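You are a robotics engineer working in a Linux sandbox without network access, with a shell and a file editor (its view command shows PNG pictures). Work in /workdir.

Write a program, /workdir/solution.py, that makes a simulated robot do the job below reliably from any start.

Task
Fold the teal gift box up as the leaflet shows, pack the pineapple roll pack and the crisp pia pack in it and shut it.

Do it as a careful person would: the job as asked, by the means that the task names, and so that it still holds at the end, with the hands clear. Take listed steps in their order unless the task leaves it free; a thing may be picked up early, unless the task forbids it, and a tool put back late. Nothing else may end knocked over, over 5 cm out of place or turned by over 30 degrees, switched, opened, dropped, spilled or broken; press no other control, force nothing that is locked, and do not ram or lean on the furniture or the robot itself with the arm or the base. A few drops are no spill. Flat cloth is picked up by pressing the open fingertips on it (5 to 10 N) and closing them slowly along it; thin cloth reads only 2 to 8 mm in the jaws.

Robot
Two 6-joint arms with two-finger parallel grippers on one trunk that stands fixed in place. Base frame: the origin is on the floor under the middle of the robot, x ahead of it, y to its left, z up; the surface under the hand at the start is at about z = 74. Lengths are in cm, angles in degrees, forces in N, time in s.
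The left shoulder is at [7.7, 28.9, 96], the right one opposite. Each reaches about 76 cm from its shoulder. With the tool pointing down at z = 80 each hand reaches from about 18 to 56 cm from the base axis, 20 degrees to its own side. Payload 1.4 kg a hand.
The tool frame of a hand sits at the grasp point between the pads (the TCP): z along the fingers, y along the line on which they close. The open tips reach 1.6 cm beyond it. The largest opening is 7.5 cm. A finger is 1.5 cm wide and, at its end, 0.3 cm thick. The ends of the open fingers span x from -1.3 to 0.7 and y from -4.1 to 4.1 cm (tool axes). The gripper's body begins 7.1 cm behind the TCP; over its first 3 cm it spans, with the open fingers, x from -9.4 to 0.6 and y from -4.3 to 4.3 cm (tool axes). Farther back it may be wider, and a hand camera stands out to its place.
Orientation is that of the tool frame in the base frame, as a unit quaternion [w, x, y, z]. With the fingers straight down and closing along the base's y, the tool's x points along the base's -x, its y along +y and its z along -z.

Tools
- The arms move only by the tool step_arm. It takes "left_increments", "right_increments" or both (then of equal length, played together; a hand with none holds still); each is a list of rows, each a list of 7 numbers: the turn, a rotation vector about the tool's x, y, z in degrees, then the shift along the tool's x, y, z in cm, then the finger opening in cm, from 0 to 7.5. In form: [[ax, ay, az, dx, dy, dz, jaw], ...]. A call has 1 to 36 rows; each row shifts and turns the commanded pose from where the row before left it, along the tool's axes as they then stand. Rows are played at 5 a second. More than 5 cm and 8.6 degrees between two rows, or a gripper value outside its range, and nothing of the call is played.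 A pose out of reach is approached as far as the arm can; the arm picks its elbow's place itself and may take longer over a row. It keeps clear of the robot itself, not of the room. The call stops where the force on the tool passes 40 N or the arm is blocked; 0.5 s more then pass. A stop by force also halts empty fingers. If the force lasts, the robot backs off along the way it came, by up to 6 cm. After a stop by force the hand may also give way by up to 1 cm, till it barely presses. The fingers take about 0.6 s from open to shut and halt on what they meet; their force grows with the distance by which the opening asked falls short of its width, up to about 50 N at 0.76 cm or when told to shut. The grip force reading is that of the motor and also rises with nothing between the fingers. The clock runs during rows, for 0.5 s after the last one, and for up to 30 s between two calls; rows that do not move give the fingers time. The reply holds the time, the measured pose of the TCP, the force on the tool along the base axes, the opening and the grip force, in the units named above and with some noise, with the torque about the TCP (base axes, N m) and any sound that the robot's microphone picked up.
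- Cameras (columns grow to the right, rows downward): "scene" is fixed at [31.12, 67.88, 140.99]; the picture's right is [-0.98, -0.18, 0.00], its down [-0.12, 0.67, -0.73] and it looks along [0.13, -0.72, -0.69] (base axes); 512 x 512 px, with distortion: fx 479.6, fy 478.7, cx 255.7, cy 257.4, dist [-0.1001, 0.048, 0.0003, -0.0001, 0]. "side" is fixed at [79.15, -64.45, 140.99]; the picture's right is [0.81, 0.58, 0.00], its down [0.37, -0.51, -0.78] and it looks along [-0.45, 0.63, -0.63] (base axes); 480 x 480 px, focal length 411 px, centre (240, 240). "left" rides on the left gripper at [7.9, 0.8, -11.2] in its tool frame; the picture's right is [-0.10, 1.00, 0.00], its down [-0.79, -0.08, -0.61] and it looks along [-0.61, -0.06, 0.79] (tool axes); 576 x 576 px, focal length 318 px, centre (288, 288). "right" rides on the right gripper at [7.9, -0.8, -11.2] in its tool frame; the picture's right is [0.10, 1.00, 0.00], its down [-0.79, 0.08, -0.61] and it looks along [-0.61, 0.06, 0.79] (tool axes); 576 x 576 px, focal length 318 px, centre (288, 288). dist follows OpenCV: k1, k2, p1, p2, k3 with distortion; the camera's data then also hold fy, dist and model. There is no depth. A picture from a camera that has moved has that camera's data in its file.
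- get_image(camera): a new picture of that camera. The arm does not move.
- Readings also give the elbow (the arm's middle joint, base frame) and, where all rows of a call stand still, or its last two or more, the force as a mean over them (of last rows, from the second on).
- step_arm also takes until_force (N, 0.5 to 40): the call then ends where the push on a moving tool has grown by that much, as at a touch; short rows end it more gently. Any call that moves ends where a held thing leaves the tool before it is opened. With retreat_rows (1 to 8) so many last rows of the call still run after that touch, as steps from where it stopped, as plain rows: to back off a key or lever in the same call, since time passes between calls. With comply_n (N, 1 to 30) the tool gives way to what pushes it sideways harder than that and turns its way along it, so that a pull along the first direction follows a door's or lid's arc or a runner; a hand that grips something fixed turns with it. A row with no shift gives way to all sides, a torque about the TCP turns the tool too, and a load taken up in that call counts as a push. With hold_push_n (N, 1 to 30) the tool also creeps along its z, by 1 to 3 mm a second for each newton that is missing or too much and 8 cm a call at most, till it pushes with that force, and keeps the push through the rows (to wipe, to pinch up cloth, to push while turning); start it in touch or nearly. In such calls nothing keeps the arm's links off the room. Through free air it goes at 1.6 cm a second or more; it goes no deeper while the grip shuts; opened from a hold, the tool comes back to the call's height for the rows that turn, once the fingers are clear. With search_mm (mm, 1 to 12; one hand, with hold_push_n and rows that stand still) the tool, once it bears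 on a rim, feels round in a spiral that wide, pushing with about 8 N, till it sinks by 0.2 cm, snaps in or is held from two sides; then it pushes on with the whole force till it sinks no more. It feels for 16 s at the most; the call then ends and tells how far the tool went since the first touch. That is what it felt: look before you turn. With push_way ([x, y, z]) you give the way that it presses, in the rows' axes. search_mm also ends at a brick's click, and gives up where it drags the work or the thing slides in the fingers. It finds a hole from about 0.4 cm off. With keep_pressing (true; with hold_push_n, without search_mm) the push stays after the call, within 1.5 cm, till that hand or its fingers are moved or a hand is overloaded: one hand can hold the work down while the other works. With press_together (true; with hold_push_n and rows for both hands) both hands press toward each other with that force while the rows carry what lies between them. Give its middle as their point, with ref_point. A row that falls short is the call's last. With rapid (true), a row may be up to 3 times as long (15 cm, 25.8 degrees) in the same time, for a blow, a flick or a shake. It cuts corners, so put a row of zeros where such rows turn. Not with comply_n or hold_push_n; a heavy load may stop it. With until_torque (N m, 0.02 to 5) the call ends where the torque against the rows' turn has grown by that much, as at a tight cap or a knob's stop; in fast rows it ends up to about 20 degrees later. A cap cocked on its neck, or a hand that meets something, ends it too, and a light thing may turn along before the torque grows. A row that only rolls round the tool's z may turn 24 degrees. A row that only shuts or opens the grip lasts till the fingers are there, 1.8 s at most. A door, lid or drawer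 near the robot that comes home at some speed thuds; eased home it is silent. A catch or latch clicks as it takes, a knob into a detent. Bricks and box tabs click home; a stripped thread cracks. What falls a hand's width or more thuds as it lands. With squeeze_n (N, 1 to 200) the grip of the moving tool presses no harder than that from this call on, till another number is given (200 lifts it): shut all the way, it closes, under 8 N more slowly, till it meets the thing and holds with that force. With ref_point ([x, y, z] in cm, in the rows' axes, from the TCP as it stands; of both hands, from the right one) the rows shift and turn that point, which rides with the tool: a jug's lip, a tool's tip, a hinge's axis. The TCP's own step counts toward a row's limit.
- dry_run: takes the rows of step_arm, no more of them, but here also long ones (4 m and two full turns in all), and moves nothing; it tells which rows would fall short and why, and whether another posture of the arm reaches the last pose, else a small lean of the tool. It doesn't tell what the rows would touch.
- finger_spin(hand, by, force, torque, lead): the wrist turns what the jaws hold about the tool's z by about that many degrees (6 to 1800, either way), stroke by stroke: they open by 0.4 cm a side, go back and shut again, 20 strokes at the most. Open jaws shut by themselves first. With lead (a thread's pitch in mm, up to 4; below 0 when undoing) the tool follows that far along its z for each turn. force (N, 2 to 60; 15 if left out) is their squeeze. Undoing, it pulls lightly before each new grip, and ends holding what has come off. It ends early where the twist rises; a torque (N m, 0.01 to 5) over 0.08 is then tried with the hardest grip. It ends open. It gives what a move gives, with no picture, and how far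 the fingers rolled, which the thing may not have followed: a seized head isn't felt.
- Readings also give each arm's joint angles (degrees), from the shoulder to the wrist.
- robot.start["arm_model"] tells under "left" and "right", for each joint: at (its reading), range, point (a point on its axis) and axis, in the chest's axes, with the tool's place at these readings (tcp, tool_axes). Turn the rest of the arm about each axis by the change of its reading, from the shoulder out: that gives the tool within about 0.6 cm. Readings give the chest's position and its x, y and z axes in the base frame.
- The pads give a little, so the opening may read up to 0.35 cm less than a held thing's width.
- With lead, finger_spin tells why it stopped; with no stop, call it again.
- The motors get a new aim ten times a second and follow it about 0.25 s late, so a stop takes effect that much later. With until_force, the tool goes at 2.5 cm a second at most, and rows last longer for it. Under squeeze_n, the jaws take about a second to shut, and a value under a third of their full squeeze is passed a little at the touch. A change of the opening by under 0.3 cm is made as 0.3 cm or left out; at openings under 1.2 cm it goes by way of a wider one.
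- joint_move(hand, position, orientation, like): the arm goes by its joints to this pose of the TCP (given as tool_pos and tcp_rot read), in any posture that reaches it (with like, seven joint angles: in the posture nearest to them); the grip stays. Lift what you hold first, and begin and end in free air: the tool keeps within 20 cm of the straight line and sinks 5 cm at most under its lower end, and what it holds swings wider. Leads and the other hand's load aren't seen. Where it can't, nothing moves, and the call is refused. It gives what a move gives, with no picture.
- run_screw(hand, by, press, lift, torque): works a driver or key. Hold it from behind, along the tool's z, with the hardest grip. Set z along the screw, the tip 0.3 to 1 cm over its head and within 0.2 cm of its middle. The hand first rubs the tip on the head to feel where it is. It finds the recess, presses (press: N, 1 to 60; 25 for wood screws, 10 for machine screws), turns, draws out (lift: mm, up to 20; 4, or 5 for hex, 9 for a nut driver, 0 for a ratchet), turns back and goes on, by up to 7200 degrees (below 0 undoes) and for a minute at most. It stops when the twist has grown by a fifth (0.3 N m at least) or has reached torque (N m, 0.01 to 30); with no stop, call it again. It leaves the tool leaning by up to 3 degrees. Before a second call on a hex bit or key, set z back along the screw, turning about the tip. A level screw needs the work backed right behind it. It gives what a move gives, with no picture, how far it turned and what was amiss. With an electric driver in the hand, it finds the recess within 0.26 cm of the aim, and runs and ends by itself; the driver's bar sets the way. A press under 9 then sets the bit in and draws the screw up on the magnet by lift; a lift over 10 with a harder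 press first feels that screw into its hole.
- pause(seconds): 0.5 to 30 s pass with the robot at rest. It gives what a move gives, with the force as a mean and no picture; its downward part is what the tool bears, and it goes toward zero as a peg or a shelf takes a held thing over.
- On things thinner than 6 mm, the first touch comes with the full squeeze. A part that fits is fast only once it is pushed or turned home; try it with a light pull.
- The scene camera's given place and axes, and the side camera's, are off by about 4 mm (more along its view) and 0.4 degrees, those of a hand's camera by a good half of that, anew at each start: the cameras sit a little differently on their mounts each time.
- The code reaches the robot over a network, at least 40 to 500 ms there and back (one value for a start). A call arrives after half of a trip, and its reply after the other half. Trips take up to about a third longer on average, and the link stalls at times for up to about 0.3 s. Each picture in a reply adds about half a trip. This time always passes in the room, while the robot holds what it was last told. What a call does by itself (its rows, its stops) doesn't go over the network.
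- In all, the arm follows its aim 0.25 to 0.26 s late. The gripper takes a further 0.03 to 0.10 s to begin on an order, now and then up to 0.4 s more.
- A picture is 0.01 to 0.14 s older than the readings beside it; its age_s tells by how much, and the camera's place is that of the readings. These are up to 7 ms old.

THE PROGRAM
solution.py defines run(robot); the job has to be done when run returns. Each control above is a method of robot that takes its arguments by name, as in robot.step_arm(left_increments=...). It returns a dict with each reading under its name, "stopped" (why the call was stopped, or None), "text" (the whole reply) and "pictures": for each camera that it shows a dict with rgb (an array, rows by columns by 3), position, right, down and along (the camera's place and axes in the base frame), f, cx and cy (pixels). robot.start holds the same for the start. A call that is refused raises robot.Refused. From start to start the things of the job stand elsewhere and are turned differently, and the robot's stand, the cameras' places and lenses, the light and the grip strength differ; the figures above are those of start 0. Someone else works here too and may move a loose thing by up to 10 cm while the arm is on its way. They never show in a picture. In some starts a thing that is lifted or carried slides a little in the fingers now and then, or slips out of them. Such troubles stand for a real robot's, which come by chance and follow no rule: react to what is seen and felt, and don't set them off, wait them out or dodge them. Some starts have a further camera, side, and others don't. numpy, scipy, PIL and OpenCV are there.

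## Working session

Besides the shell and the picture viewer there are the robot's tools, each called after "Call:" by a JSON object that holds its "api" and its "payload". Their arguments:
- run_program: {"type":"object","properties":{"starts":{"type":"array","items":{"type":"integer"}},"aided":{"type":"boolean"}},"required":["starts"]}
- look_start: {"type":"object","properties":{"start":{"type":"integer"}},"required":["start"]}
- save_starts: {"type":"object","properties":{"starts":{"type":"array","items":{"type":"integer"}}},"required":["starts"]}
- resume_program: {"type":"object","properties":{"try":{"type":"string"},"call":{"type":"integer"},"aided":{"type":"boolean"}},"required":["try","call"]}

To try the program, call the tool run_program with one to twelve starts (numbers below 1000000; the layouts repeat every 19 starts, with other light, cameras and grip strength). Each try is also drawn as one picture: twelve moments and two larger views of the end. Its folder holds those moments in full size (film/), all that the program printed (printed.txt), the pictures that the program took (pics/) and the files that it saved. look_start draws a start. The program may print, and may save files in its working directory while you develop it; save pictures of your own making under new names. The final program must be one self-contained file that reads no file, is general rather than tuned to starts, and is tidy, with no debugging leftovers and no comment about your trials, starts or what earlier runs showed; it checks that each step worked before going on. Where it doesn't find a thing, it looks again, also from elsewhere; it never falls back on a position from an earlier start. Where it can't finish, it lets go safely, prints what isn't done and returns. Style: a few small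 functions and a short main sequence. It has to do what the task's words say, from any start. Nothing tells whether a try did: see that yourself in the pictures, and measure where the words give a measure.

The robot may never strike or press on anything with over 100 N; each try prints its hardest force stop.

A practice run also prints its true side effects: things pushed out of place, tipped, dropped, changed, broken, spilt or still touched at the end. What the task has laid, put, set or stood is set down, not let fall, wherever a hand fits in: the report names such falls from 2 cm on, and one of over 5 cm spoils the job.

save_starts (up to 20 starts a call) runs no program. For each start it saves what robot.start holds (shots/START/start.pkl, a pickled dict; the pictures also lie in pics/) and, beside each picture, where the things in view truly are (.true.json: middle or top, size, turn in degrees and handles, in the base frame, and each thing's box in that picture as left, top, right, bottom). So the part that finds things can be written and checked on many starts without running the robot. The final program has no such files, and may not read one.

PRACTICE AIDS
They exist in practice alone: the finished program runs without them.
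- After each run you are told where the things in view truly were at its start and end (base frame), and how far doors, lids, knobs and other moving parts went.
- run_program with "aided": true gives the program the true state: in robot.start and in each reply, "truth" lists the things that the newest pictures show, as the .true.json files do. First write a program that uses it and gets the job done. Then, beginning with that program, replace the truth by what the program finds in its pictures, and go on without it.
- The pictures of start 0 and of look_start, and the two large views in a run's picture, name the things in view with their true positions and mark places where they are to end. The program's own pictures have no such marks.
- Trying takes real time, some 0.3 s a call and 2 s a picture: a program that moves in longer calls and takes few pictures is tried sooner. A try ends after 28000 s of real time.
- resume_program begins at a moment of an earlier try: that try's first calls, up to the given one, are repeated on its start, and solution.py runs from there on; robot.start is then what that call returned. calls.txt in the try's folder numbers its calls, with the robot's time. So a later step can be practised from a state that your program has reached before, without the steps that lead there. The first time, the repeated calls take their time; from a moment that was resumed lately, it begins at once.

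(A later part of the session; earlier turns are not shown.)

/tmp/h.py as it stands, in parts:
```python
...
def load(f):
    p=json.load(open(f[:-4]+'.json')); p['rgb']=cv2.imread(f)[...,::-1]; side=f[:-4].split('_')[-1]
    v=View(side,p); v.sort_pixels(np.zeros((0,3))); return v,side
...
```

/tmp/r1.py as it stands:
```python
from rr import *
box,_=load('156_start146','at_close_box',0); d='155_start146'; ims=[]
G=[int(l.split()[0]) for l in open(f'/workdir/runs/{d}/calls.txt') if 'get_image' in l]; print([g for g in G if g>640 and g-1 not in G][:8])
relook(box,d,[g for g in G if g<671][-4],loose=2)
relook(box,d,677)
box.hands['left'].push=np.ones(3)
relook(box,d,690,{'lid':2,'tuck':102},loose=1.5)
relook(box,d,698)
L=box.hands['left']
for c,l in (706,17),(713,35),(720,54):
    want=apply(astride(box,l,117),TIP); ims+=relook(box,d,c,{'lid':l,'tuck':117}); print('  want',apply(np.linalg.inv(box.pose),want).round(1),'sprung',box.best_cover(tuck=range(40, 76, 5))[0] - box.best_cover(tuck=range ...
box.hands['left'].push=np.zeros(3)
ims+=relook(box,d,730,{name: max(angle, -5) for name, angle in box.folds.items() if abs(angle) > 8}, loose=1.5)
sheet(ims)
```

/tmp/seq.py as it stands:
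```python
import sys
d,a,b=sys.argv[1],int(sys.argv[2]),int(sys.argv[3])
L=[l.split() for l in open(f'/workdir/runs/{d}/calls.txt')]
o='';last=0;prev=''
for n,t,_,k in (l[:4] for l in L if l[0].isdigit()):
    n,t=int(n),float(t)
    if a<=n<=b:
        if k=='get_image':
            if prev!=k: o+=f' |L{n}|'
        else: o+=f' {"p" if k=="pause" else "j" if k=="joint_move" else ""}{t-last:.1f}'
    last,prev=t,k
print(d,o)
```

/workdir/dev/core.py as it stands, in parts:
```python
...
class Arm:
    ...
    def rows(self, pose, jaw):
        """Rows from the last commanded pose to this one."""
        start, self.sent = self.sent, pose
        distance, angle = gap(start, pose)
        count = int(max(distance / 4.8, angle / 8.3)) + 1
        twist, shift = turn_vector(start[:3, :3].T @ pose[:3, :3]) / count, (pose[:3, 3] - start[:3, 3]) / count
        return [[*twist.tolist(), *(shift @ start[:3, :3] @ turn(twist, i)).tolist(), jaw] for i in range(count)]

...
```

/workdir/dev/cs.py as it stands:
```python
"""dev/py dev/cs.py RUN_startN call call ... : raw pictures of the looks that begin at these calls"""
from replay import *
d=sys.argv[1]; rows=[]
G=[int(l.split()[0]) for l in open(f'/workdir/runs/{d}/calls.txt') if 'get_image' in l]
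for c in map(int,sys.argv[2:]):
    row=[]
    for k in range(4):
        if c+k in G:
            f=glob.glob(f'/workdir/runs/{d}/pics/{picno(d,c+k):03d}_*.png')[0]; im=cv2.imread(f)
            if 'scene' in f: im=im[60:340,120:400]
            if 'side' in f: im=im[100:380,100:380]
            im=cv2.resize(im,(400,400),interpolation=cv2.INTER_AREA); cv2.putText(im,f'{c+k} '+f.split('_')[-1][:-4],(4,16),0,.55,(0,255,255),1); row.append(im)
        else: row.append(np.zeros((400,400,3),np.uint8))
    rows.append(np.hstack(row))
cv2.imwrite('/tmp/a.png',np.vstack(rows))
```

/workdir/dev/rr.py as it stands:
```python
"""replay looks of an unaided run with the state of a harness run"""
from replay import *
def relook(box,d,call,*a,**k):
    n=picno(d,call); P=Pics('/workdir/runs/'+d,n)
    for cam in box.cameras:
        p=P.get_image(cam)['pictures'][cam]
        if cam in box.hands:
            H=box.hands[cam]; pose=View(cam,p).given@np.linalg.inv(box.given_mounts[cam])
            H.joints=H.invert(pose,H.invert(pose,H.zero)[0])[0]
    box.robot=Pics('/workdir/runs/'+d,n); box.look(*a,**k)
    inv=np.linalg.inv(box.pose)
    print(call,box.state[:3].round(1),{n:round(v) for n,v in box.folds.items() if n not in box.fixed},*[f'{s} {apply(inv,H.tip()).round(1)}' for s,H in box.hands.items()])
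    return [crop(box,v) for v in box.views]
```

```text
start 163: the program ran to its end; ended at 1154 s after 743 calls; force stops 0; side effects: none; picture: runs/167_start163/film.png
truly, at the start (base frame, cm): teal gift box middle [33.3, 8.8, 74.1], turned -84.0 degrees; pineapple roll pack middle [29.5, 43.4, 74.9], turned 21.0 degrees; teal gift box inside top [33.7, 8.9, 74.3], turned -84.0 degrees; crisp pia pack middle [33.8, -28.7, 74.9], turned -17.0 degrees; teal gift box left wall top middle [31.7, 23.5, 74.1], turned to 0.0 degrees (shut 90.0, open 0.0); teal gift box left inner wall middle [31.3, 26.8, 74.1], turned to 0.0 degrees (shut 90.0, open 0.0); teal gift box right inner wall middle [35.3, -9.2, 74.1], turned to 0.0 degrees (shut 90.0, open 0.0); teal gift box right wall top middle [35.0, -5.9, 74.1], turned to 0.0 degrees (shut 90.0, open 0.0); teal gift box left outer wall middle [32.1, 20.2, 74.1], turned to -0.0 degrees (shut 90.0, open 0.0); teal gift box right outer wall middle [34.6, -2.5, 74.1], turned to -0.0 degrees (shut 90.0, open 0.0); teal gift box right front ear middle [25.7, -2.7, 74.1], turned to -0.0 degrees (shut 90.0, open 0.0); teal gift box left front ear middle [23.4, 18.4, 74.1], turned to -0.0 degrees (shut 90.0, open 0.0); teal gift box left back ear middle [40.9, 20.3, 74.1], turned to 0.0 degrees (shut 90.0, open 0.0); teal gift box right back ear middle [43.3, -0.8, 74.1], turned to 0.0 degrees (shut 90.0, open 0.0); teal gift box front wall middle [24.5, 7.8, 74.1], turned to 0.0 degrees (shut 90.0, open 0.0); teal gift box back wall middle [42.2, 9.8, 74.1], turned to -0.0 degrees (shut 90.0, open 0.0)
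truly, at the end (base frame, cm): teal gift box right wall top middle [44.5, -8.5, 80.3], turned to 82.6 degrees (shut 90.0, open 0.0); teal gift box left wall top middle [45.4, 7.5, 80.3], turned to 81.5 degrees (shut 90.0, open 0.0); teal gift box right outer wall middle [44.5, -8.8, 77.2], turned to 89.6 degrees (shut 90.0, open 0.0); teal gift box right inner wall middle [44.5, -8.1, 77.3], turned to 96.7 degrees (shut 90.0, open 0.0); teal gift box left outer wall middle [45.4, 7.8, 77.2], turned to 89.6 degrees (shut 90.0, open 0.0); teal gift box left inner wall middle [45.4, 7.1, 77.4], turned to 97.8 degrees (shut 90.0, open 0.0); teal gift box lid middle [45.0, -0.5, 80.0], turned to 91.1 degrees (shut 90.0, open 0.0); teal gift box front wall middle [39.0, -0.2, 77.2], turned to 89.2 degrees (shut 90.0, open 0.0)
truly, parts that move: teal gift box left wall top turns from 90 (shut) to 0 (open) degrees: 0 at the start, -0.2 to 98.1 on the way, 81.5 at the end; teal gift box left inner wall turns from 90 (shut) to 0 (open) degrees: 0 at the start, 0 to 110.2 on the way, 97.8 at the end; teal gift box right inner wall turns from 90 (shut) to 0 (open) degrees: 0 at the start, 0 to 107 on the way, 96.7 at the end; teal gift box right wall top turns from 90 (shut) to 0 (open) degrees: 0 at the start, 0 to 98.4 on the way, 82.6 at the end; teal gift box left outer wall turns from 90 (shut) to 0 (open) degrees: -0 at the start, -0.1 to 90.4 on the way, 89.6 at the end; teal gift box right outer wall turns from 90 (shut) to 0 (open) degrees: -0 at the start, -0.1 to 90.4 on the way, 89.6 at the end; teal gift box right front ear turns from 90 (shut) to 0 (open) degrees: -0 at the start, -26.1 to 151.9 on the way, 89.5 at the end; teal gift box left front ear turns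 from 90 (shut) to 0 (open) degrees: -0 at the start, -25.9 to 157.1 on the way, 89.5 at the end
The box is folded, packed and shut.

start 164: the program ran to its end; ended at 1236 s after 750 calls; force stops 1, the hardest at 40 N; side effects: none; picture: runs/167_start164/film.png
truly, at the start (base frame, cm): teal gift box middle [32.6, -0.7, 74.1], turned -144.0 degrees; pineapple roll pack middle [53.5, 28.8, 74.9], turned -47.0 degrees; teal gift box inside top [32.8, -1.0, 74.3], turned -144.0 degrees; crisp pia pack middle [29.5, -30.9, 74.9], turned -66.0 degrees; teal gift box right back ear middle [29.1, -14.0, 74.1], turned to 0.0 degrees (shut 90.0, open 0.0); teal gift box back wall middle [37.8, -8.0, 74.1], turned to -0.0 degrees (shut 90.0, open 0.0); teal gift box right outer wall middle [23.3, -7.3, 74.1], turned to -0.0 degrees (shut 90.0, open 0.0); teal gift box right lid wing middle [35.2, -20.7, 74.1], turned to 0.0 degrees (shut 90.0, open 0.0); teal gift box right wall top middle [20.5, -9.3, 74.1], turned to -0.0 degrees (shut 90.0, open 0.0); teal gift box lid middle [42.9, -15.1, 74.1], turned to -0.0 degrees (shut 90.0, open 0.0); teal gift box right inner wall middle [17.8, -11.2, 74.1], turned to -0.0 degrees (shut 90.0, open 0.0); teal gift box right front ear middle [18.8, 0.3, 74.1], turned to -0.0 degrees (shut 90.0, open 0.0); teal gift box left back ear middle [46.3, -1.7, 74.1], turned to 0.0 degrees (shut 90.0, open 0.0); teal gift box front wall middle [27.4, 6.6, 74.1], turned to 0.0 degrees (shut 90.0, open 0.0); teal gift box tuck flap middle [47.8, -21.9, 74.1], turned to -0.0 degrees (shut 90.0, open 0.0); teal gift box left lid wing middle [50.6, -9.7, 74.1], turned to 0.0 degrees (shut 90.0, open 0.0)
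truly, at the end (base frame, cm): teal gift box right wall top middle [43.2, -9.2, 80.3], turned to 84.0 degrees (shut 90.0, open 0.0); teal gift box left wall top middle [42.2, 6.8, 80.3], turned to 82.5 degrees (shut 90.0, open 0.0); teal gift box right outer wall middle [43.2, -9.5, 77.2], turned to 89.6 degrees (shut 90.0, open 0.0); teal gift box right lid wing middle [43.1, -8.3, 77.8], turned to 92.4 degrees (shut 90.0, open 0.0); teal gift box right inner wall middle [43.1, -8.8, 77.3], turned to 95.3 degrees (shut 90.0, open 0.0); teal gift box left outer wall middle [42.2, 7.1, 77.2], turned to 89.6 degrees (shut 90.0, open 0.0); teal gift box left inner wall middle [42.2, 6.4, 77.3], turned to 96.7 degrees (shut 90.0, open 0.0); teal gift box lid middle [42.7, -1.2, 80.0], turned to 91.0 degrees (shut 90.0, open 0.0); teal gift box front wall middle [36.7, -1.6, 77.2], turned to 89.2 degrees (shut 90.0, open 0.0)
truly, parts that move: teal gift box right back ear turns from 90 (shut) to 0 (open) degrees: 0 at the start, -22.6 to 164.7 on the way, 89.5 at the end; teal gift box back wall turns from 90 (shut) to 0 (open) degrees: -0 at the start, -0 to 146.4 on the way, 91.2 at the end; teal gift box right outer wall turns from 90 (shut) to 0 (open) degrees: -0 at the start, -0.1 to 90.4 on the way, 89.6 at the end; teal gift box right lid wing turns from 90 (shut) to 0 (open) degrees: 0 at the start, -4.5 to 172 on the way, 92.4 at the end; teal gift box right wall top turns from 90 (shut) to 0 (open) degrees: -0 at the start, -0 to 98.7 on the way, 84 at the end; teal gift box lid turns from 90 (shut) to 0 (open) degrees: -0 at the start, -2.2 to 91.1 on the way, 91 at the end; teal gift box right inner wall turns from 90 (shut) to 0 (open) degrees: -0 at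 the start, -0 to 107.1 on the way, 95.3 at the end; teal gift box right front ear turns from 90 (shut) to 0 (open) degrees: -0 at the start, -26 to 151.4 on the way, 89.5 at the end
Trouble while trying to lift the front flap: stopped in row 14 (right hand): the force on the tool passed its limit at 40 N (the readings are from after the stop); the commanded pose is now the measured one
The box is folded, packed and shut.

start 165: the program ran to its end; ended at 1202 s after 701 calls; force stops 0; side effects: none; picture: runs/167_start165/film.png
truly, at the start (base frame, cm): teal gift box middle [39.0, 6.1, 74.1], turned -84.0 degrees; pineapple roll pack middle [51.3, 38.8, 74.9], turned 54.0 degrees; teal gift box inside top [39.4, 6.2, 74.3], turned -84.0 degrees; crisp pia pack middle [45.7, -29.1, 74.9], turned -45.0 degrees; teal gift box left front ear middle [29.1, 15.8, 74.1], turned to -0.0 degrees (shut 90.0, open 0.0); teal gift box left outer wall middle [37.8, 17.5, 74.1], turned to -0.0 degrees (shut 90.0, open 0.0); teal gift box left wall top middle [37.5, 20.8, 74.1], turned to 0.0 degrees (shut 90.0, open 0.0); teal gift box front wall middle [30.1, 5.2, 74.1], turned to 0.0 degrees (shut 90.0, open 0.0); teal gift box left inner wall middle [37.1, 24.1, 74.1], turned to 0.0 degrees (shut 90.0, open 0.0); teal gift box left back ear middle [46.7, 17.6, 74.1], turned to 0.0 degrees (shut 90.0, open 0.0); teal gift box back wall middle [47.9, 7.0, 74.1], turned to -0.0 degrees (shut 90.0, open 0.0); teal gift box right front ear middle [31.3, -5.3, 74.1], turned to -0.0 degrees (shut 90.0, open 0.0); teal gift box right outer wall middle [40.2, -5.2, 74.1], turned to -0.0 degrees (shut 90.0, open 0.0); teal gift box right wall top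 middle [40.5, -8.6, 74.1], turned to 0.0 degrees (shut 90.0, open 0.0); teal gift box left lid wing middle [55.8, 17.4, 74.1], turned to 0.0 degrees (shut 90.0, open 0.0); teal gift box right back ear middle [48.9, -3.5, 74.1], turned to 0.0 degrees (shut 90.0, open 0.0)
truly, at the end (base frame, cm): teal gift box left wall top middle [42.5, 8.6, 80.3], turned to 82.2 degrees (shut 90.0, open 0.0); teal gift box right wall top middle [43.3, -7.4, 80.3], turned to 88.0 degrees (shut 90.0, open 0.0); teal gift box left outer wall middle [42.5, 8.9, 77.2], turned to 89.6 degrees (shut 90.0, open 0.0); teal gift box left inner wall middle [42.5, 8.2, 77.3], turned to 97.1 degrees (shut 90.0, open 0.0); teal gift box right outer wall middle [43.3, -7.8, 77.2], turned to 89.5 degrees (shut 90.0, open 0.0); teal gift box right inner wall middle [43.3, -7.1, 77.3], turned to 91.3 degrees (shut 90.0, open 0.0); teal gift box right lid wing middle [43.3, -6.5, 77.8], turned to 94.4 degrees (shut 90.0, open 0.0); teal gift box lid middle [42.9, 0.6, 80.0], turned to 91.0 degrees (shut 90.0, open 0.0); teal gift box front wall middle [37.0, 0.3, 77.2], turned to 89.2 degrees (shut 90.0, open 0.0); teal gift box back wall middle [48.7, 0.8, 77.2], turned to 91.2 degrees (shut 90.0, open 0.0)
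truly, parts that move: teal gift box left front ear turns from 90 (shut) to 0 (open) degrees: -0 at the start, -24.2 to 156.5 on the way, 89.5 at the end; teal gift box left outer wall turns from 90 (shut) to 0 (open) degrees: -0 at the start, -0.1 to 90.4 on the way, 89.6 at the end; teal gift box left wall top turns from 90 (shut) to 0 (open) degrees: 0 at the start, 0 to 88.9 on the way, 82.2 at the end; teal gift box front wall turns from 90 (shut) to 0 (open) degrees: 0 at the start, 0 to 146.7 on the way, 89.2 at the end; teal gift box left inner wall turns from 90 (shut) to 0 (open) degrees: 0 at the start, 0 to 110.6 on the way, 97.1 at the end; teal gift box left back ear turns from 90 (shut) to 0 (open) degrees: 0 at the start, -25.6 to 158.9 on the way, 89.5 at the end; teal gift box back wall turns from 90 (shut) to 0 (open) degrees: -0 at the start, -0 to 146.8 on the way, 91.2 at the end; teal gift box right front ear turns from 90 (shut) to 0 (open) degrees: -0 at the start, -25.7 to 157.2 on the way, 89.5 at the end
The box is folded, packed and shut.

start 166: the program ran to its end; ended at 1063 s after 698 calls; force stops 0; side effects: none; picture: runs/167_start166/film.png
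truly, at the start (base frame, cm): teal gift box middle [43.9, 5.7, 74.1], turned -108.0 degrees; pineapple roll pack middle [61.5, 30.3, 74.9], turned -22.0 degrees; teal gift box inside top [44.3, 5.5, 74.3], turned -108.0 degrees; crisp pia pack middle [43.2, -22.9, 74.9], turned 22.0 degrees; teal gift box left front ear middle [38.8, 18.5, 74.1], turned to -0.0 degrees (shut 90.0, open 0.0); teal gift box right inner wall middle [38.2, -11.5, 74.1], turned to 0.0 degrees (shut 90.0, open 0.0); teal gift box left inner wall middle [49.5, 22.9, 74.1], turned to 0.0 degrees (shut 90.0, open 0.0); teal gift box left wall top middle [48.5, 19.7, 74.1], turned to 0.0 degrees (shut 90.0, open 0.0)
truly, at the end (base frame, cm): teal gift box right wall top middle [43.3, -8.9, 80.3], turned to 87.1 degrees (shut 90.0, open 0.0); teal gift box left wall top middle [42.7, 7.1, 80.3], turned to 86.1 degrees (shut 90.0, open 0.0); teal gift box right outer wall middle [43.3, -9.2, 77.2], turned to 89.6 degrees (shut 90.0, open 0.0); teal gift box right inner wall middle [43.3, -8.5, 77.3], turned to 92.2 degrees (shut 90.0, open 0.0); teal gift box right lid wing middle [43.3, -7.9, 77.8], turned to 94.2 degrees (shut 90.0, open 0.0); teal gift box left outer wall middle [42.7, 7.4, 77.2], turned to 89.6 degrees (shut 90.0, open 0.0); teal gift box left inner wall middle [42.7, 6.7, 77.3], turned to 93.2 degrees (shut 90.0, open 0.0); teal gift box left lid wing middle [42.8, 6.1, 77.8], turned to 94.6 degrees (shut 90.0, open 0.0); teal gift box lid middle [43.0, -0.9, 80.0], turned to 91.0 degrees (shut 90.0, open 0.0); teal gift box front wall middle [37.1, -1.1, 77.2], turned to 89.2 degrees (shut 90.0, open 0.0); teal gift box back wall middle [48.8, -0.7, 77.2], turned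 to 91.2 degrees (shut 90.0, open 0.0)
truly, parts that move: teal gift box left front ear turns from 90 (shut) to 0 (open) degrees: -0 at the start, -26.2 to 157.5 on the way, 89.5 at the end; teal gift box right inner wall turns from 90 (shut) to 0 (open) degrees: 0 at the start, 0 to 108.4 on the way, 92.2 at the end; teal gift box left inner wall turns from 90 (shut) to 0 (open) degrees: 0 at the start, 0 to 109.9 on the way, 93.2 at the end; teal gift box left wall top turns from 90 (shut) to 0 (open) degrees: 0 at the start, 0 to 98.6 on the way, 86.1 at the end; teal gift box left outer wall turns from 90 (shut) to 0 (open) degrees: -0 at the start, -0.2 to 90.4 on the way, 89.6 at the end; teal gift box front wall turns from 90 (shut) to 0 (open) degrees: 0 at the start, 0 to 147.3 on the way, 89.2 at the end; teal gift box right wall top turns from 90 (shut) to 0 (open) degrees: 0 at the start, 0 to 98.4 on the way, 87.1 at the end; teal gift box right outer wall turns from 90 (shut) to 0 (open) degrees: -0 at the start, -1.5 to 90.4 on the way, 89.6 at the end
The box is folded, packed and shut.

start 167: the program ran to its end; ended at 1337 s after 725 calls; force stops 0; side effects: none; picture: runs/167_start167/film.png
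truly, at the start (base frame, cm): teal gift box middle [29.5, -0.8, 74.1], turned -122.0 degrees; pineapple roll pack middle [26.6, 34.2, 74.9], turned 0.0 degrees; teal gift box inside top [29.8, -1.0, 74.3], turned -122.0 degrees; crisp pia pack middle [37.0, -29.8, 74.9], turned -163.0 degrees; teal gift box right lid wing middle [39.7, -18.3, 74.1], turned to 0.0 degrees (shut 90.0, open 0.0); teal gift box right back ear middle [31.4, -14.5, 74.1], turned to 0.0 degrees (shut 90.0, open 0.0); teal gift box left inner wall middle [39.0, 14.6, 74.1], turned to 0.0 degrees (shut 90.0, open 0.0); teal gift box left wall top middle [37.3, 11.7, 74.1], turned to 0.0 degrees (shut 90.0, open 0.0); teal gift box left front ear middle [27.6, 12.9, 74.1], turned to -0.0 degrees (shut 90.0, open 0.0); teal gift box back wall middle [37.1, -5.5, 74.1], turned to -0.0 degrees (shut 90.0, open 0.0); teal gift box lid middle [44.6, -10.2, 74.1], turned to -0.0 degrees (shut 90.0, open 0.0); teal gift box left outer wall middle [35.5, 8.9, 74.1], turned to -0.0 degrees (shut 90.0, open 0.0); teal gift box right outer wall middle [23.5, -10.5, 74.1], turned to -0.0 degrees (shut 90.0, open 0.0); teal gift box right wall top middle [21.7, -13.4, 74.1], turned to 0.0 degrees (shut 90.0, open 0.0); teal gift box tuck flap middle [51.7, -14.6, 74.1], turned to -0.0 degrees (shut 90.0, open 0.0); teal gift box right inner wall middle [19.9, -16.2, 74.1], turned to 0.0 degrees (shut 90.0, open 0.0)
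truly, at the end (base frame, cm): teal gift box left wall top middle [42.5, 8.7, 80.3], turned to 88.5 degrees (shut 90.0, open 0.0); teal gift box right wall top middle [43.4, -7.3, 80.3], turned to 89.5 degrees (shut 90.0, open 0.0); teal gift box left outer wall middle [42.5, 9.1, 77.2], turned to 89.5 degrees (shut 90.0, open 0.0); teal gift box left inner wall middle [42.5, 8.3, 77.3], turned to 90.9 degrees (shut 90.0, open 0.0); teal gift box left lid wing middle [42.6, 7.7, 77.8], turned to 95.1 degrees (shut 90.0, open 0.0); teal gift box right outer wall middle [43.4, -7.6, 77.2], turned to 89.5 degrees (shut 90.0, open 0.0); teal gift box right inner wall middle [43.3, -6.9, 77.3], turned to 89.9 degrees (shut 90.0, open 0.0); teal gift box right lid wing middle [43.3, -6.3, 77.8], turned to 94.9 degrees (shut 90.0, open 0.0); teal gift box lid middle [42.9, 0.7, 80.0], turned to 91.0 degrees (shut 90.0, open 0.0); teal gift box front wall middle [37.0, 0.4, 77.2], turned to 89.2 degrees (shut 90.0, open 0.0); teal gift box back wall middle [48.7, 1.0, 77.2], turned to 91.2 degrees (shut 90.0, open 0.0)
truly, parts that move: teal gift box right lid wing turns from 90 (shut) to 0 (open) degrees: 0 at the start, -4.1 to 172 on the way, 94.9 at the end; teal gift box right back ear turns from 90 (shut) to 0 (open) degrees: 0 at the start, -23.9 to 160.4 on the way, 89.5 at the end; teal gift box left inner wall turns from 90 (shut) to 0 (open) degrees: 0 at the start, 0 to 109.5 on the way, 90.9 at the end; teal gift box left wall top turns from 90 (shut) to 0 (open) degrees: 0 at the start, 0 to 98.6 on the way, 88.5 at the end; teal gift box left front ear turns from 90 (shut) to 0 (open) degrees: -0 at the start, -25.2 to 157.1 on the way, 89.5 at the end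; teal gift box back wall turns from 90 (shut) to 0 (open) degrees: -0 at the start, -0 to 146.9 on the way, 91.2 at the end; teal gift box lid turns from 90 (shut) to 0 (open) degrees: -0 at the start, -2.6 to 91.1 on the way, 91 at the end; teal gift box left outer wall turns from 90 (shut) to 0 (open) degrees: -0 at the start, -0.1 to 90.4 on the way, 89.5 at the end
The box is folded, packed and shut.

start 168: the program ran to its end; ended at 1314 s after 810 calls; force stops 0; side effects: none; picture: runs/167_start168/film.png
truly, at the start (base frame, cm): teal gift box middle [29.3, 4.9, 74.1], turned -99.0 degrees; pineapple roll pack middle [49.7, 23.1, 74.9], turned 147.0 degrees; teal gift box inside top [29.7, 4.9, 74.3], turned -99.0 degrees; crisp pia pack middle [43.3, -23.2, 74.9], turned 15.0 degrees; teal gift box left inner wall middle [32.0, 22.8, 74.1], turned to 0.0 degrees (shut 90.0, open 0.0); teal gift box right inner wall middle [26.6, -13.0, 74.1], turned to 0.0 degrees (shut 90.0, open 0.0); teal gift box left wall top middle [31.5, 19.6, 74.1], turned to 0.0 degrees (shut 90.0, open 0.0); teal gift box left front ear middle [22.2, 16.7, 74.1], turned to -0.0 degrees (shut 90.0, open 0.0); teal gift box right wall top middle [27.1, -9.7, 74.1], turned to 0.0 degrees (shut 90.0, open 0.0); teal gift box left outer wall middle [31.0, 16.2, 74.1], turned to -0.0 degrees (shut 90.0, open 0.0)
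truly, at the end (base frame, cm): teal gift box middle [46.4, -1.2, 74.1], turned -136.0 degrees; pineapple roll pack middle [46.6, -1.1, 75.2], turned 138.0 degrees; teal gift box inside top [46.7, -1.4, 74.3], turned -136.0 degrees; crisp pia pack middle [46.3, -1.5, 77.0], turned -42.0 degrees; teal gift box right lid wing middle [41.1, -5.9, 82.0], turned to 93.7 degrees (shut 90.0, open 0.0); teal gift box tuck flap middle [42.4, 3.0, 86.1], turned to 60.7 degrees (shut 90.0, open 0.0); teal gift box right wall top middle [40.6, -6.7, 80.3], turned to 89.5 degrees (shut 90.0, open 0.0); teal gift box right outer wall middle [40.4, -6.9, 77.2], turned to 89.6 degrees (shut 90.0, open 0.0); teal gift box right inner wall middle [40.9, -6.4, 77.3], turned to 89.8 degrees (shut 90.0, open 0.0); teal gift box lid middle [47.2, -2.0, 83.7], turned to 51.5 degrees (shut 90.0, open 0.0); teal gift box front wall middle [42.3, 3.1, 77.2], turned to 90.7 degrees (shut 90.0, open 0.0); teal gift box left lid wing middle [51.2, 3.7, 82.0], turned to 99.6 degrees (shut 90.0, open 0.0); teal gift box left wall top middle [52.2, 4.4, 80.3], turned to 86.0 degrees (shut 90.0, open 0.0); teal gift box back wall middle [50.4, -5.4, 77.2], turned to 91.2 degrees (shut 90.0, open 0.0); teal gift box left outer wall middle [52.4, 4.6, 77.2], turned to 89.6 degrees (shut 90.0, open 0.0); gift box leaflet middle [69.8, 16.4, 87.3], turned -85.0 degrees
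truly, parts that move: teal gift box left inner wall turns from 90 (shut) to 0 (open) degrees: 0 at the start, 0 to 94.1 on the way, 93.3 at the end; teal gift box right inner wall turns from 90 (shut) to 0 (open) degrees: 0 at the start, 0 to 107.5 on the way, 89.8 at the end; teal gift box left wall top turns from 90 (shut) to 0 (open) degrees: 0 at the start, 0 to 98.3 on the way, 86 at the end; teal gift box left front ear turns from 90 (shut) to 0 (open) degrees: -0 at the start, -25.6 to 153.2 on the way, 89.5 at the end; teal gift box right wall top turns from 90 (shut) to 0 (open) degrees: 0 at the start, 0 to 98.9 on the way, 89.5 at the end; teal gift box left outer wall turns from 90 (shut) to 0 (open) degrees: -0 at the start, -0.1 to 90.4 on the way, 89.6 at the end; teal gift box left back ear turns from 90 (shut) to 0 (open) degrees: 0 at the start, -25.1 to 159.9 on the way, 89.5 at the end; teal gift box right back ear turns from 90 (shut) to 0 (open) degrees: 0 at the start, -23.3 to 154.3 on the way, 89.5 at the end
Trouble while trying to shut the lid: the lid or its tuck flap has not followed the fingers
Stopped: could not shut the lid. Not done: shut the box

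start 169: the program ran to its end; ended at 1046 s after 721 calls; force stops 0; side effects: none; picture: runs/167_start169/film.png
truly, at the start (base frame, cm): teal gift box middle [28.4, 9.1, 74.1], turned -111.0 degrees; pineapple roll pack middle [35.7, 41.0, 74.9], turned -96.0 degrees; teal gift box inside top [28.7, 8.9, 74.3], turned -111.0 degrees; crisp pia pack middle [52.5, -18.5, 74.9], turned -82.0 degrees; teal gift box left inner wall middle [34.9, 26.0, 74.1], turned to 0.0 degrees (shut 90.0, open 0.0); teal gift box left wall top middle [33.7, 22.9, 74.1], turned to 0.0 degrees (shut 90.0, open 0.0); teal gift box left front ear middle [23.9, 22.1, 74.1], turned to -0.0 degrees (shut 90.0, open 0.0); teal gift box left outer wall middle [32.4, 19.7, 74.1], turned to -0.0 degrees (shut 90.0, open 0.0); teal gift box left back ear middle [40.4, 15.8, 74.1], turned to 0.0 degrees (shut 90.0, open 0.0); teal gift box front wall middle [20.0, 12.3, 74.1], turned to 0.0 degrees (shut 90.0, open 0.0); teal gift box back wall middle [36.7, 5.8, 74.1], turned to -0.0 degrees (shut 90.0, open 0.0); teal gift box left lid wing middle [48.4, 11.5, 74.1], turned to 0.0 degrees (shut 90.0, open 0.0); teal gift box right front ear middle [16.3, 2.3, 74.1], turned to -0.0 degrees (shut 90.0, open 0.0); teal gift box lid middle [44.9, 2.7, 74.1], turned to -0.0 degrees (shut 90.0, open 0.0); teal gift box right outer wall middle [24.3, -1.6, 74.1], turned to -0.0 degrees (shut 90.0, open 0.0); teal gift box right back ear middle [32.8, -4.0, 74.1], turned to 0.0 degrees (shut 90.0, open 0.0)
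truly, at the end (base frame, cm): teal gift box right wall top middle [42.0, -8.4, 80.3], turned to 85.3 degrees (shut 90.0, open 0.0); teal gift box left wall top middle [40.3, 7.5, 80.3], turned to 82.9 degrees (shut 90.0, open 0.0); teal gift box right outer wall middle [42.0, -8.8, 77.2], turned to 89.6 degrees (shut 90.0, open 0.0); teal gift box left outer wall middle [40.3, 7.9, 77.2], turned to 89.6 degrees (shut 90.0, open 0.0); teal gift box right inner wall middle [41.9, -8.1, 77.3], turned to 94.0 degrees (shut 90.0, open 0.0); teal gift box right lid wing middle [41.9, -7.4, 77.8], turned to 94.4 degrees (shut 90.0, open 0.0); teal gift box left lid wing middle [40.5, 6.7, 77.8], turned to 90.5 degrees (shut 90.0, open 0.0); teal gift box left inner wall middle [40.4, 7.1, 77.3], turned to 96.4 degrees (shut 90.0, open 0.0); teal gift box lid middle [41.2, -0.4, 80.0], turned to 91.1 degrees (shut 90.0, open 0.0); teal gift box front wall middle [35.3, -1.1, 77.2], turned to 89.2 degrees (shut 90.0, open 0.0); teal gift box back wall middle [47.0, 0.1, 77.2], turned to 91.2 degrees (shut 90.0, open 0.0)
truly, parts that move: teal gift box left inner wall turns from 90 (shut) to 0 (open) degrees: 0 at the start, 0 to 109.9 on the way, 96.4 at the end; teal gift box left wall top turns from 90 (shut) to 0 (open) degrees: 0 at the start, -0.5 to 98.3 on the way, 82.9 at the end; teal gift box left front ear turns from 90 (shut) to 0 (open) degrees: -0 at the start, -25.7 to 155.1 on the way, 89.5 at the end; teal gift box left outer wall turns from 90 (shut) to 0 (open) degrees: -0 at the start, -0 to 90.4 on the way, 89.6 at the end; teal gift box left back ear turns from 90 (shut) to 0 (open) degrees: 0 at the start, -24.9 to 156.9 on the way, 89.5 at the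 end; teal gift box front wall turns from 90 (shut) to 0 (open) degrees: 0 at the start, 0 to 147.2 on the way, 89.2 at the end; teal gift box back wall turns from 90 (shut) to 0 (open) degrees: -0 at the start, -0 to 146.6 on the way, 91.2 at the end; teal gift box left lid wing turns from 90 (shut) to 0 (open) degrees: 0 at the start, 0 to 169 on the way, 90.5 at the end
The box is folded, packed and shut.

start 170: the program ran to its end; ended at 1094 s after 739 calls; force stops 0; side effects: none; picture: runs/167_start170/film.png
truly, at the start (base frame, cm): teal gift box middle [28.0, 8.9, 74.1], turned -68.0 degrees; pineapple roll pack middle [30.9, 32.3, 74.9], turned 137.0 degrees; teal gift box inside top [28.4, 9.1, 74.3], turned -68.0 degrees; crisp pia pack middle [21.3, -30.7, 74.9], turned 106.0 degrees; teal gift box right inner wall middle [34.9, -7.8, 74.1], turned to 0.0 degrees (shut 90.0, open 0.0); teal gift box right wall top middle [33.6, -4.7, 74.1], turned to 0.0 degrees (shut 90.0, open 0.0); teal gift box right outer wall middle [32.4, -1.6, 74.1], turned to -0.0 degrees (shut 90.0, open 0.0); teal gift box right front ear middle [23.9, -4.2, 74.1], turned to -0.0 degrees (shut 90.0, open 0.0); teal gift box left back ear middle [32.1, 22.1, 74.1], turned to 0.0 degrees (shut 90.0, open 0.0); teal gift box left lid wing middle [40.9, 24.5, 74.1], turned to 0.0 degrees (shut 90.0, open 0.0); teal gift box back wall middle [36.3, 12.4, 74.1], turned to -0.0 degrees (shut 90.0, open 0.0); teal gift box left outer wall middle [23.6, 19.5, 74.1], turned to -0.0 degrees (shut 90.0, open 0.0); teal gift box right back ear middle [40.2, 2.5, 74.1], turned to 0.0 degrees (shut 90.0, open 0.0); teal gift box left wall top middle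 [22.4, 22.6, 74.1], turned to 0.0 degrees (shut 90.0, open 0.0); teal gift box lid middle [44.4, 15.7, 74.1], turned to -0.0 degrees (shut 90.0, open 0.0); teal gift box left inner wall middle [21.1, 25.7, 74.1], turned to 0.0 degrees (shut 90.0, open 0.0)
truly, at the end (base frame, cm): teal gift box right wall top middle [43.8, -8.5, 80.3], turned to 86.9 degrees (shut 90.0, open 0.0); teal gift box left wall top middle [44.2, 7.5, 80.3], turned to 84.8 degrees (shut 90.0, open 0.0); teal gift box right outer wall middle [43.8, -8.9, 77.2], turned to 89.6 degrees (shut 90.0, open 0.0); teal gift box right inner wall middle [43.8, -8.1, 77.3], turned to 92.4 degrees (shut 90.0, open 0.0); teal gift box right lid wing middle [43.9, -7.5, 77.8], turned to 95.4 degrees (shut 90.0, open 0.0); teal gift box left outer wall middle [44.2, 7.9, 77.2], turned to 89.6 degrees (shut 90.0, open 0.0); teal gift box left inner wall middle [44.2, 7.1, 77.3], turned to 94.5 degrees (shut 90.0, open 0.0); teal gift box lid middle [44.0, -0.5, 80.0], turned to 91.0 degrees (shut 90.0, open 0.0); teal gift box front wall middle [38.0, -0.4, 77.2], turned to 89.2 degrees (shut 90.0, open 0.0); teal gift box back wall middle [49.8, -0.6, 77.2], turned to 91.2 degrees (shut 90.0, open 0.0)
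truly, parts that move: teal gift box right inner wall turns from 90 (shut) to 0 (open) degrees: 0 at the start, 0 to 107.1 on the way, 92.4 at the end; teal gift box right wall top turns from 90 (shut) to 0 (open) degrees: 0 at the start, 0 to 98.3 on the way, 86.9 at the end; teal gift box right outer wall turns from 90 (shut) to 0 (open) degrees: -0 at the start, -0.1 to 90.4 on the way, 89.6 at the end; teal gift box right front ear turns from 90 (shut) to 0 (open) degrees: -0 at the start, -26.1 to 151.9 on the way, 89.5 at the end; teal gift box left back ear turns from 90 (shut) to 0 (open) degrees: 0 at the start, -23.1 to 159.1 on the way, 89.5 at the end; teal gift box left lid wing turns from 90 (shut) to 0 (open) degrees: 0 at the start, 0 to 172 on the way, 96.2 at the end; teal gift box back wall turns from 90 (shut) to 0 (open) degrees: -0 at the start, -0 to 146 on the way, 91.2 at the end; teal gift box left outer wall turns from 90 (shut) to 0 (open) degrees: -0 at the start, -0.1 to 90.4 on the way, 89.6 at the end
The box is folded, packed and shut.

start 171: the program ran to its end; ended at 1209 s after 826 calls; force stops 0; side effects: none; picture: runs/167_start171/film.png
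truly, at the start (base frame, cm): teal gift box middle [40.6, -2.6, 74.1], turned -77.0 degrees; pineapple roll pack middle [43.1, 26.3, 74.9], turned -55.0 degrees; teal gift box inside top [41.0, -2.5, 74.3], turned -77.0 degrees; crisp pia pack middle [38.5, -33.0, 74.9], turned 35.0 degrees; teal gift box right front ear middle [34.4, -14.9, 74.1], turned to -0.0 degrees (shut 90.0, open 0.0); teal gift box right outer wall middle [43.1, -13.7, 74.1], turned to -0.0 degrees (shut 90.0, open 0.0); teal gift box right wall top middle [43.9, -17.0, 74.1], turned to 0.0 degrees (shut 90.0, open 0.0); teal gift box right inner wall middle [44.6, -20.3, 74.1], turned to 0.0 degrees (shut 90.0, open 0.0); teal gift box front wall middle [31.9, -4.6, 74.1], turned to 0.0 degrees (shut 90.0, open 0.0); teal gift box left front ear middle [29.7, 5.8, 74.1], turned to -0.0 degrees (shut 90.0, open 0.0); teal gift box left wall top middle [37.3, 11.8, 74.1], turned to 0.0 degrees (shut 90.0, open 0.0); teal gift box left outer wall middle [38.1, 8.5, 74.1], turned to -0.0 degrees (shut 90.0, open 0.0); teal gift box left inner wall middle [36.6, 15.0, 74.1], turned to 0.0 degrees (shut 90.0, open 0.0); teal gift box right back ear middle [51.6, -11.0, 74.1], turned to 0.0 degrees (shut 90.0, open 0.0); teal gift box back wall middle [49.4, -0.6, 74.1], turned to -0.0 degrees (shut 90.0, open 0.0); teal gift box left back ear middle [46.9, 9.7, 74.1], turned to 0.0 degrees (shut 90.0, open 0.0)
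truly, at the end (base frame, cm): teal gift box middle [51.7, -0.7, 74.1], turned -70.0 degrees; pineapple roll pack middle [51.4, 0.0, 75.2], turned -2.0 degrees; crisp pia pack middle [51.8, -0.9, 77.0], turned -3.0 degrees; teal gift box tuck flap middle [48.0, -2.1, 90.5], turned to 5.6 degrees (shut 90.0, open 0.0); teal gift box left lid wing middle [49.4, 6.0, 83.0], turned to 90.7 degrees (shut 90.0, open 0.0); teal gift box left wall top middle [48.9, 6.8, 80.3], turned to 88.7 degrees (shut 90.0, open 0.0); teal gift box right lid wing middle [54.3, -7.4, 83.0], turned to 92.2 degrees (shut 90.0, open 0.0); teal gift box left outer wall middle [48.8, 7.1, 77.2], turned to 89.6 degrees (shut 90.0, open 0.0); teal gift box left inner wall middle [49.0, 6.4, 77.3], turned to 90.6 degrees (shut 90.0, open 0.0); teal gift box right wall top middle [54.5, -8.3, 80.2], turned to 91.1 degrees (shut 90.0, open 0.0); teal gift box front wall middle [46.1, -2.8, 77.2], turned to 89.4 degrees (shut 90.0, open 0.0); teal gift box right outer wall middle [54.6, -8.6, 77.2], turned to 89.6 degrees (shut 90.0, open 0.0); teal gift box right inner wall middle [54.4, -7.9, 77.2], turned to 88.2 degrees (shut 90.0, open 0.0); teal gift box lid middle [53.5, -0.1, 84.5], turned to 41.2 degrees (shut 90.0, open 0.0); teal gift box back wall middle [57.2, 1.3, 77.2], turned to 91.2 degrees (shut 90.0, open 0.0)
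truly, parts that move: teal gift box right front ear turns from 90 (shut) to 0 (open) degrees: -0 at the start, -25.4 to 153.1 on the way, 89.5 at the end; teal gift box right outer wall turns from 90 (shut) to 0 (open) degrees: -0 at the start, -0.1 to 90.4 on the way, 89.6 at the end; teal gift box right wall top turns from 90 (shut) to 0 (open) degrees: 0 at the start, 0 to 99.3 on the way, 91.1 at the end; teal gift box right inner wall turns from 90 (shut) to 0 (open) degrees: 0 at the start, 0 to 104.4 on the way, 88.2 at the end; teal gift box front wall turns from 90 (shut) to 0 (open) degrees: 0 at the start, 0 to 147.3 on the way, 89.4 at the end; teal gift box left front ear turns from 90 (shut) to 0 (open) degrees: -0 at the start, -26 to 154 on the way, 89.5 at the end; teal gift box left wall top turns from 90 (shut) to 0 (open) degrees: 0 at the start, -0.1 to 98.3 on the way, 88.7 at the end; teal gift box left outer wall turns from 90 (shut) to 0 (open) degrees: -0 at the start, -0.1 to 90.4 on the way, 89.6 at the end
Trouble while trying to shut the lid: the lid or its tuck flap has not followed the fingers
Trouble while trying to shut the lid: the lid or its tuck flap has not followed the fingers
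Trouble while trying to shut the lid: the lid or its tuck flap has not followed the fingers
Trouble while trying to shut the lid: the fingertip has slid off the tuck flap
Stopped: could not shut the lid. Not done: shut the box
```

```bash
cd /workdir && python3 /tmp/seq.py 167_start171 600 830; python3 /tmp/seq.py 167_start168 580 830; cat dev/r2.py; sed -n '/def look/,/def fix/p' dev/sight.py | head -120
```

```text
167_start171  p15.6 4.8 2.2 1.2 1.8 1.4 2.4 |L607| 3.6 2.5 1.6 1.7 |L623| 5.7 1.0 p5.6 3.8 1.0 1.1 2.0 1.6 2.4 5.3 |L637| 3.7 2.3 1.6 |L644| 5.7 1.0 1.0 p15.5 |L652| 1.8 1.6 2.6 1.4 1.6 3.2 |L662| 5.4 1.6 1.6 1.7 |L678| 4.6 1.1 p5.6 3.4 2.0 1.6 2.5 5.5 |L690| 4.1 2.3 1.6 |L697| 5.4 1.0 1.0 p15.6 |L705| 2.3 1.6 2.6 1.4 1.7 3.8 |L715| 5.8 1.7 1.6 1.6 |L731| 4.4 1.1 p5.6 3.5 1.0 2.0 1.6 2.5 5.3 |L744| 4.2 1.0 2.2 1.0 1.6 |L753| 5.2 1.0 1.0 p15.6 |L761| 2.1 1.6 2.6 1.4 1.6 3.8 |L771| 4.9 1.7 1.0 1.6 1.6 |L788| 6.7 1.1 p5.6 3.6 2.0 1.6 3.0 5.4 |L800| 5.7 1.6 1.0 |L807| 1.7 1.6 2.6 1.6 1.6 3.5 |L817| 2.0 1.6 1.8 1.3 1.7 1.8
167_start168  1.1 2.6 1.1 1.1 p15.7 4.8 2.3 1.4 2.5 1.6 2.7 |L591| 3.7 2.6 1.1 1.8 1.7 |L608| 7.3 1.1 p5.8 3.9 2.2 1.7 2.6 5.6 |L620| 4.1 1.1 2.6 1.7 |L628| 5.6 1.2 p15.7 |L635| 3.5 4.3 2.3 1.1 |L643| 5.4 1.1 1.1 |L650| 5.3 1.1 1.1 |L657| 5.3 1.1 1.2 |L664| 7.9 2.7 |L670| 3.2 2.4 2.9 |L677| 5.0 3.9 |L691| 4.8 1.8 1.1 |L698| 5.0 1.1 1.1 p15.7 |L706| 2.1 1.8 3.3 1.5 1.8 3.1 |L716| 5.4 1.1 4.0 |L731| 4.6 1.7 1.2 |L738| 5.4 1.1 1.2 p15.7 |L746| 8.0 5.3 |L752| 3.3 2.1 3.5 |L759| 5.7 4.1 |L773| 4.6 1.7 1.1 |L780| 5.1 1.2 1.1 p15.8 |L788| 8.3 3.3 |L794| 3.4 2.1 3.8 |L801| 2.6 1.7 1.9 1.5 1.8 1.9
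from rr import *
box,_=load('156_start146','at_close_box',0); L=box.hands['left']; print(L.low,L.high)
for st in (42.4,.5,1),(43.3,0,3),(44.5,-1.2,-5.9),(44.2,-4.2,-3.8),(44.3,-6.2,.4),(42,2,6),(41,3,10),(40,3,10):
    box.state[:3]=st; o=[]
    for l,t in (1,103),(16,117),(35,117),(54,117),(69,114):
        p=astride(box,l,t); j,m=L.solve(p,L.solve(p,L.zero)[0]); o.append(f'{L.leeway(p):5.1f} j{np.argmin(np.minimum(j-L.low,L.high-j))} {(apply(L.true_pose(j),TIP)-apply(p,TIP)).round(1)}')
    print(st,*o)
    def look(self, expected=None, loose=1., creep=2., reaches=(16, 10, 6, 4, 3), cameras=None):
        """Measure the box anew. It may have slid, its creases may have crept, and some should now be as expected."""
        self.photograph(cameras)
        expected = expected or {}
        for name in set(FOLDS) - self.fixed:
            self.doubt(name, 15 if name in expected else creep, expected.get(name))
        for name, spread in SLIDE.items() if loose else ():
            self.doubt(name, loose * spread, expected.get(name))
        before = self.state.copy(), self.covariance.copy()
        self.fit(self.views, reaches)
        if not self.fits():
            near = self.state, self.covariance
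            self.state, self.covariance = before
            self.search(self.views, 12.5, 40)
            for name, spread in SLIDE.items():
                self.doubt(name, spread)
            self.fit(self.views, reaches)
            if self.cover(self.state) < self.cover(near[0]) + 20:
                self.state, self.covariance = near

    def measure(self, name, most=125):
        """Check the angle of a flap that may stand before other card, by the bare brown of its cut edge."""
        points, ways = along_outline(np.array([(x, y, CARD / 2) for x, y in PANELS[name][3]]), .4)
        across = points[:, None] + np.cross(ways, EZ)[:, None] * np.array([.8, .3, .15, 0, -.15, -.3])[:, None]

        def brown(view, angle):
            pixels = view.project(apply(self.pose @ panel_pose(name, {**self.folds, name: angle}), across))[0]
            tint = sample(view.red, pixels) / np.maximum(sample(view.green, pixels), 1)
            return np.clip(tint[:, 1:].max(1) - tint[:, 0] - .06, 0, .2) @ (sample(view.evidence, pixels[:, 0]) > .5)

        def merit(angle):
            rims = box_rims(self.pose, {**self.folds, name: angle})
            return sum(brown(view, angle) + .3 * view.covered(rims).sum() for view in self.views)

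        best = max(range(-25, most, 3), key=merit)
        if abs(best - self[name]) > 10:
            self.doubt(name, 3, best)

    def calibrate_hands(self, final=False):
        """Hand what is known of the arms' errors over to them."""
        for side, hand in self.hands.items():
            hand.error = np.array([self[side, i] for i in range(9)])
            hand.goal = hand.true_pose(hand.aim)
            for i in range(9 * final):
                self.doubt((side, i), 0)


def pack_evidence(view, colour):
    """Where a picture shows a pack of this colour (1), card that may hide it (a little under 0), or something else (-1)."""
    warm, purple = view.red / view.green, view.red * view.blue / view.green ** 2
    shown = (purple < .75) & (warm > .92) if colour == 'yellow' else (purple > 1.3) & (warm > 1.3)
    shown = cv2.medianBlur(shown.astype(np.uint8), 3)
    evidence = np.minimum(view.evidence, -.4 * view.evidence)
    for contour in cv2.findContours(shown, cv2.RETR_EXTERNAL, cv2.CHAIN_APPROX_SIMPLE)[0]:
        cv2.fillConvexPoly(evidence, cv2.convexHull(contour), 1)
    return evidence


def pack_cover(views, evidences, pose):
    """The evidence that a pack at this pose covers, in square cm; near views count for more."""
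    covered = []
    for view, evidence in zip(views, evidences):
        pixels, depths = view.project(apply(pose, PACK_CORNERS))
        mask = cv2.fillConvexPoly(np.zeros(evidence.shape, np.uint8), cv2.convexHull((8 * pixels).astype(np.int32)), 1, shift=3)
        covered.append(evidence[mask > 0] * (depths.min() > 3) * 25 * depths.mean() / view.lens['f'] ** 2)
    return np.hstack(covered)


def fit_pack(views, colour, pose, moves=PACK_MOVES, least=.6):
    """Shift and turn a pack's pose until it fits the pictures; None if they do not show it there."""
    evidences = [pack_evidence(view, colour) for view in views]
    for step in 2, 1, .6, .3, .15, .07:
        for x, y, yaw in moves:
            trials = [pose @ twist(count * step * np.array([x, y, 0, 0, 0, yaw])) for count in (0, -1, 1, -2, 2, -3, 3)]
            pose = max(trials, key=lambda trial: pack_cover(views, evidences, trial).sum())
    covered = pack_cover(views, evidences, pose)
    return pose if covered.sum() > max(least * np.abs(covered).sum(), 6) else None


def find_pack(views, colour):
    """The pose of a pack that lies somewhere on the table, or None."""
    grid = np.mgrid[14:72:1., -62:63:1., TABLE + 1:TABLE + 2].transpose(1, 2, 3, 0)[:, :, 0]
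    votes = sum(sample(np.maximum(pack_evidence(view, colour), -.3), view.project(grid)[0]) for view in views)
    x, y, _ = grid.reshape(-1, 3)[cv2.GaussianBlur(votes, (0, 0), 2).argmax()]
    return fit_pack(views, colour, place(x, y, 0), least=.45)
```

```bash
cd /workdir && cat > dev/r3.py <<'EOF'
from rr import *
def go(d,seq,show):
    box,_=load('156_start146','at_close_box',0); rows=[]
    box.cameras=[c for c in box.cameras if glob.glob(f'/workdir/runs/{d}/pics/*_{c}.png')] if isinstance(box.cameras,list) else box.cameras
    for c,e in seq:
        ims=relook(box,d,c,e,loose=1.5)
        if c in show: rows.append(np.hstack(ims))
    return rows
EOF
cat dev/r1.py; dev/py dev/cs.py 167_start171 623 637 644 652
```

```text
from rr import *
box,_=load('156_start146','at_close_box',0); d='155_start146'; ims=[]
L=box.hands['left']; box.state[:3]=44.3,-6.2,.4
relook(box,d,730,{'lid':17,'tuck':67},loose=1.5)
relook(box,d,738); box.measure('tuck',most=96); print(box['tuck'])
ims+=relook(box,d,747)
ims+=relook(box,d,760,{'lid':7,'tuck':97},loose=1.5)
relook(box,d,769)
ims+=relook(box,d,778,{'lid':20,'tuck':117})
relook(box,d,788,{'lid':17,'tuck':67},loose=1.5)
relook(box,d,796)
relook(box,d,806)
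ims+=relook(box,d,820,{'lid':7,'tuck':97},loose=1.5)
relook(box,d,828)
relook(box,d,836,{'lid':20,'tuck':117})
sheet(ims)
```

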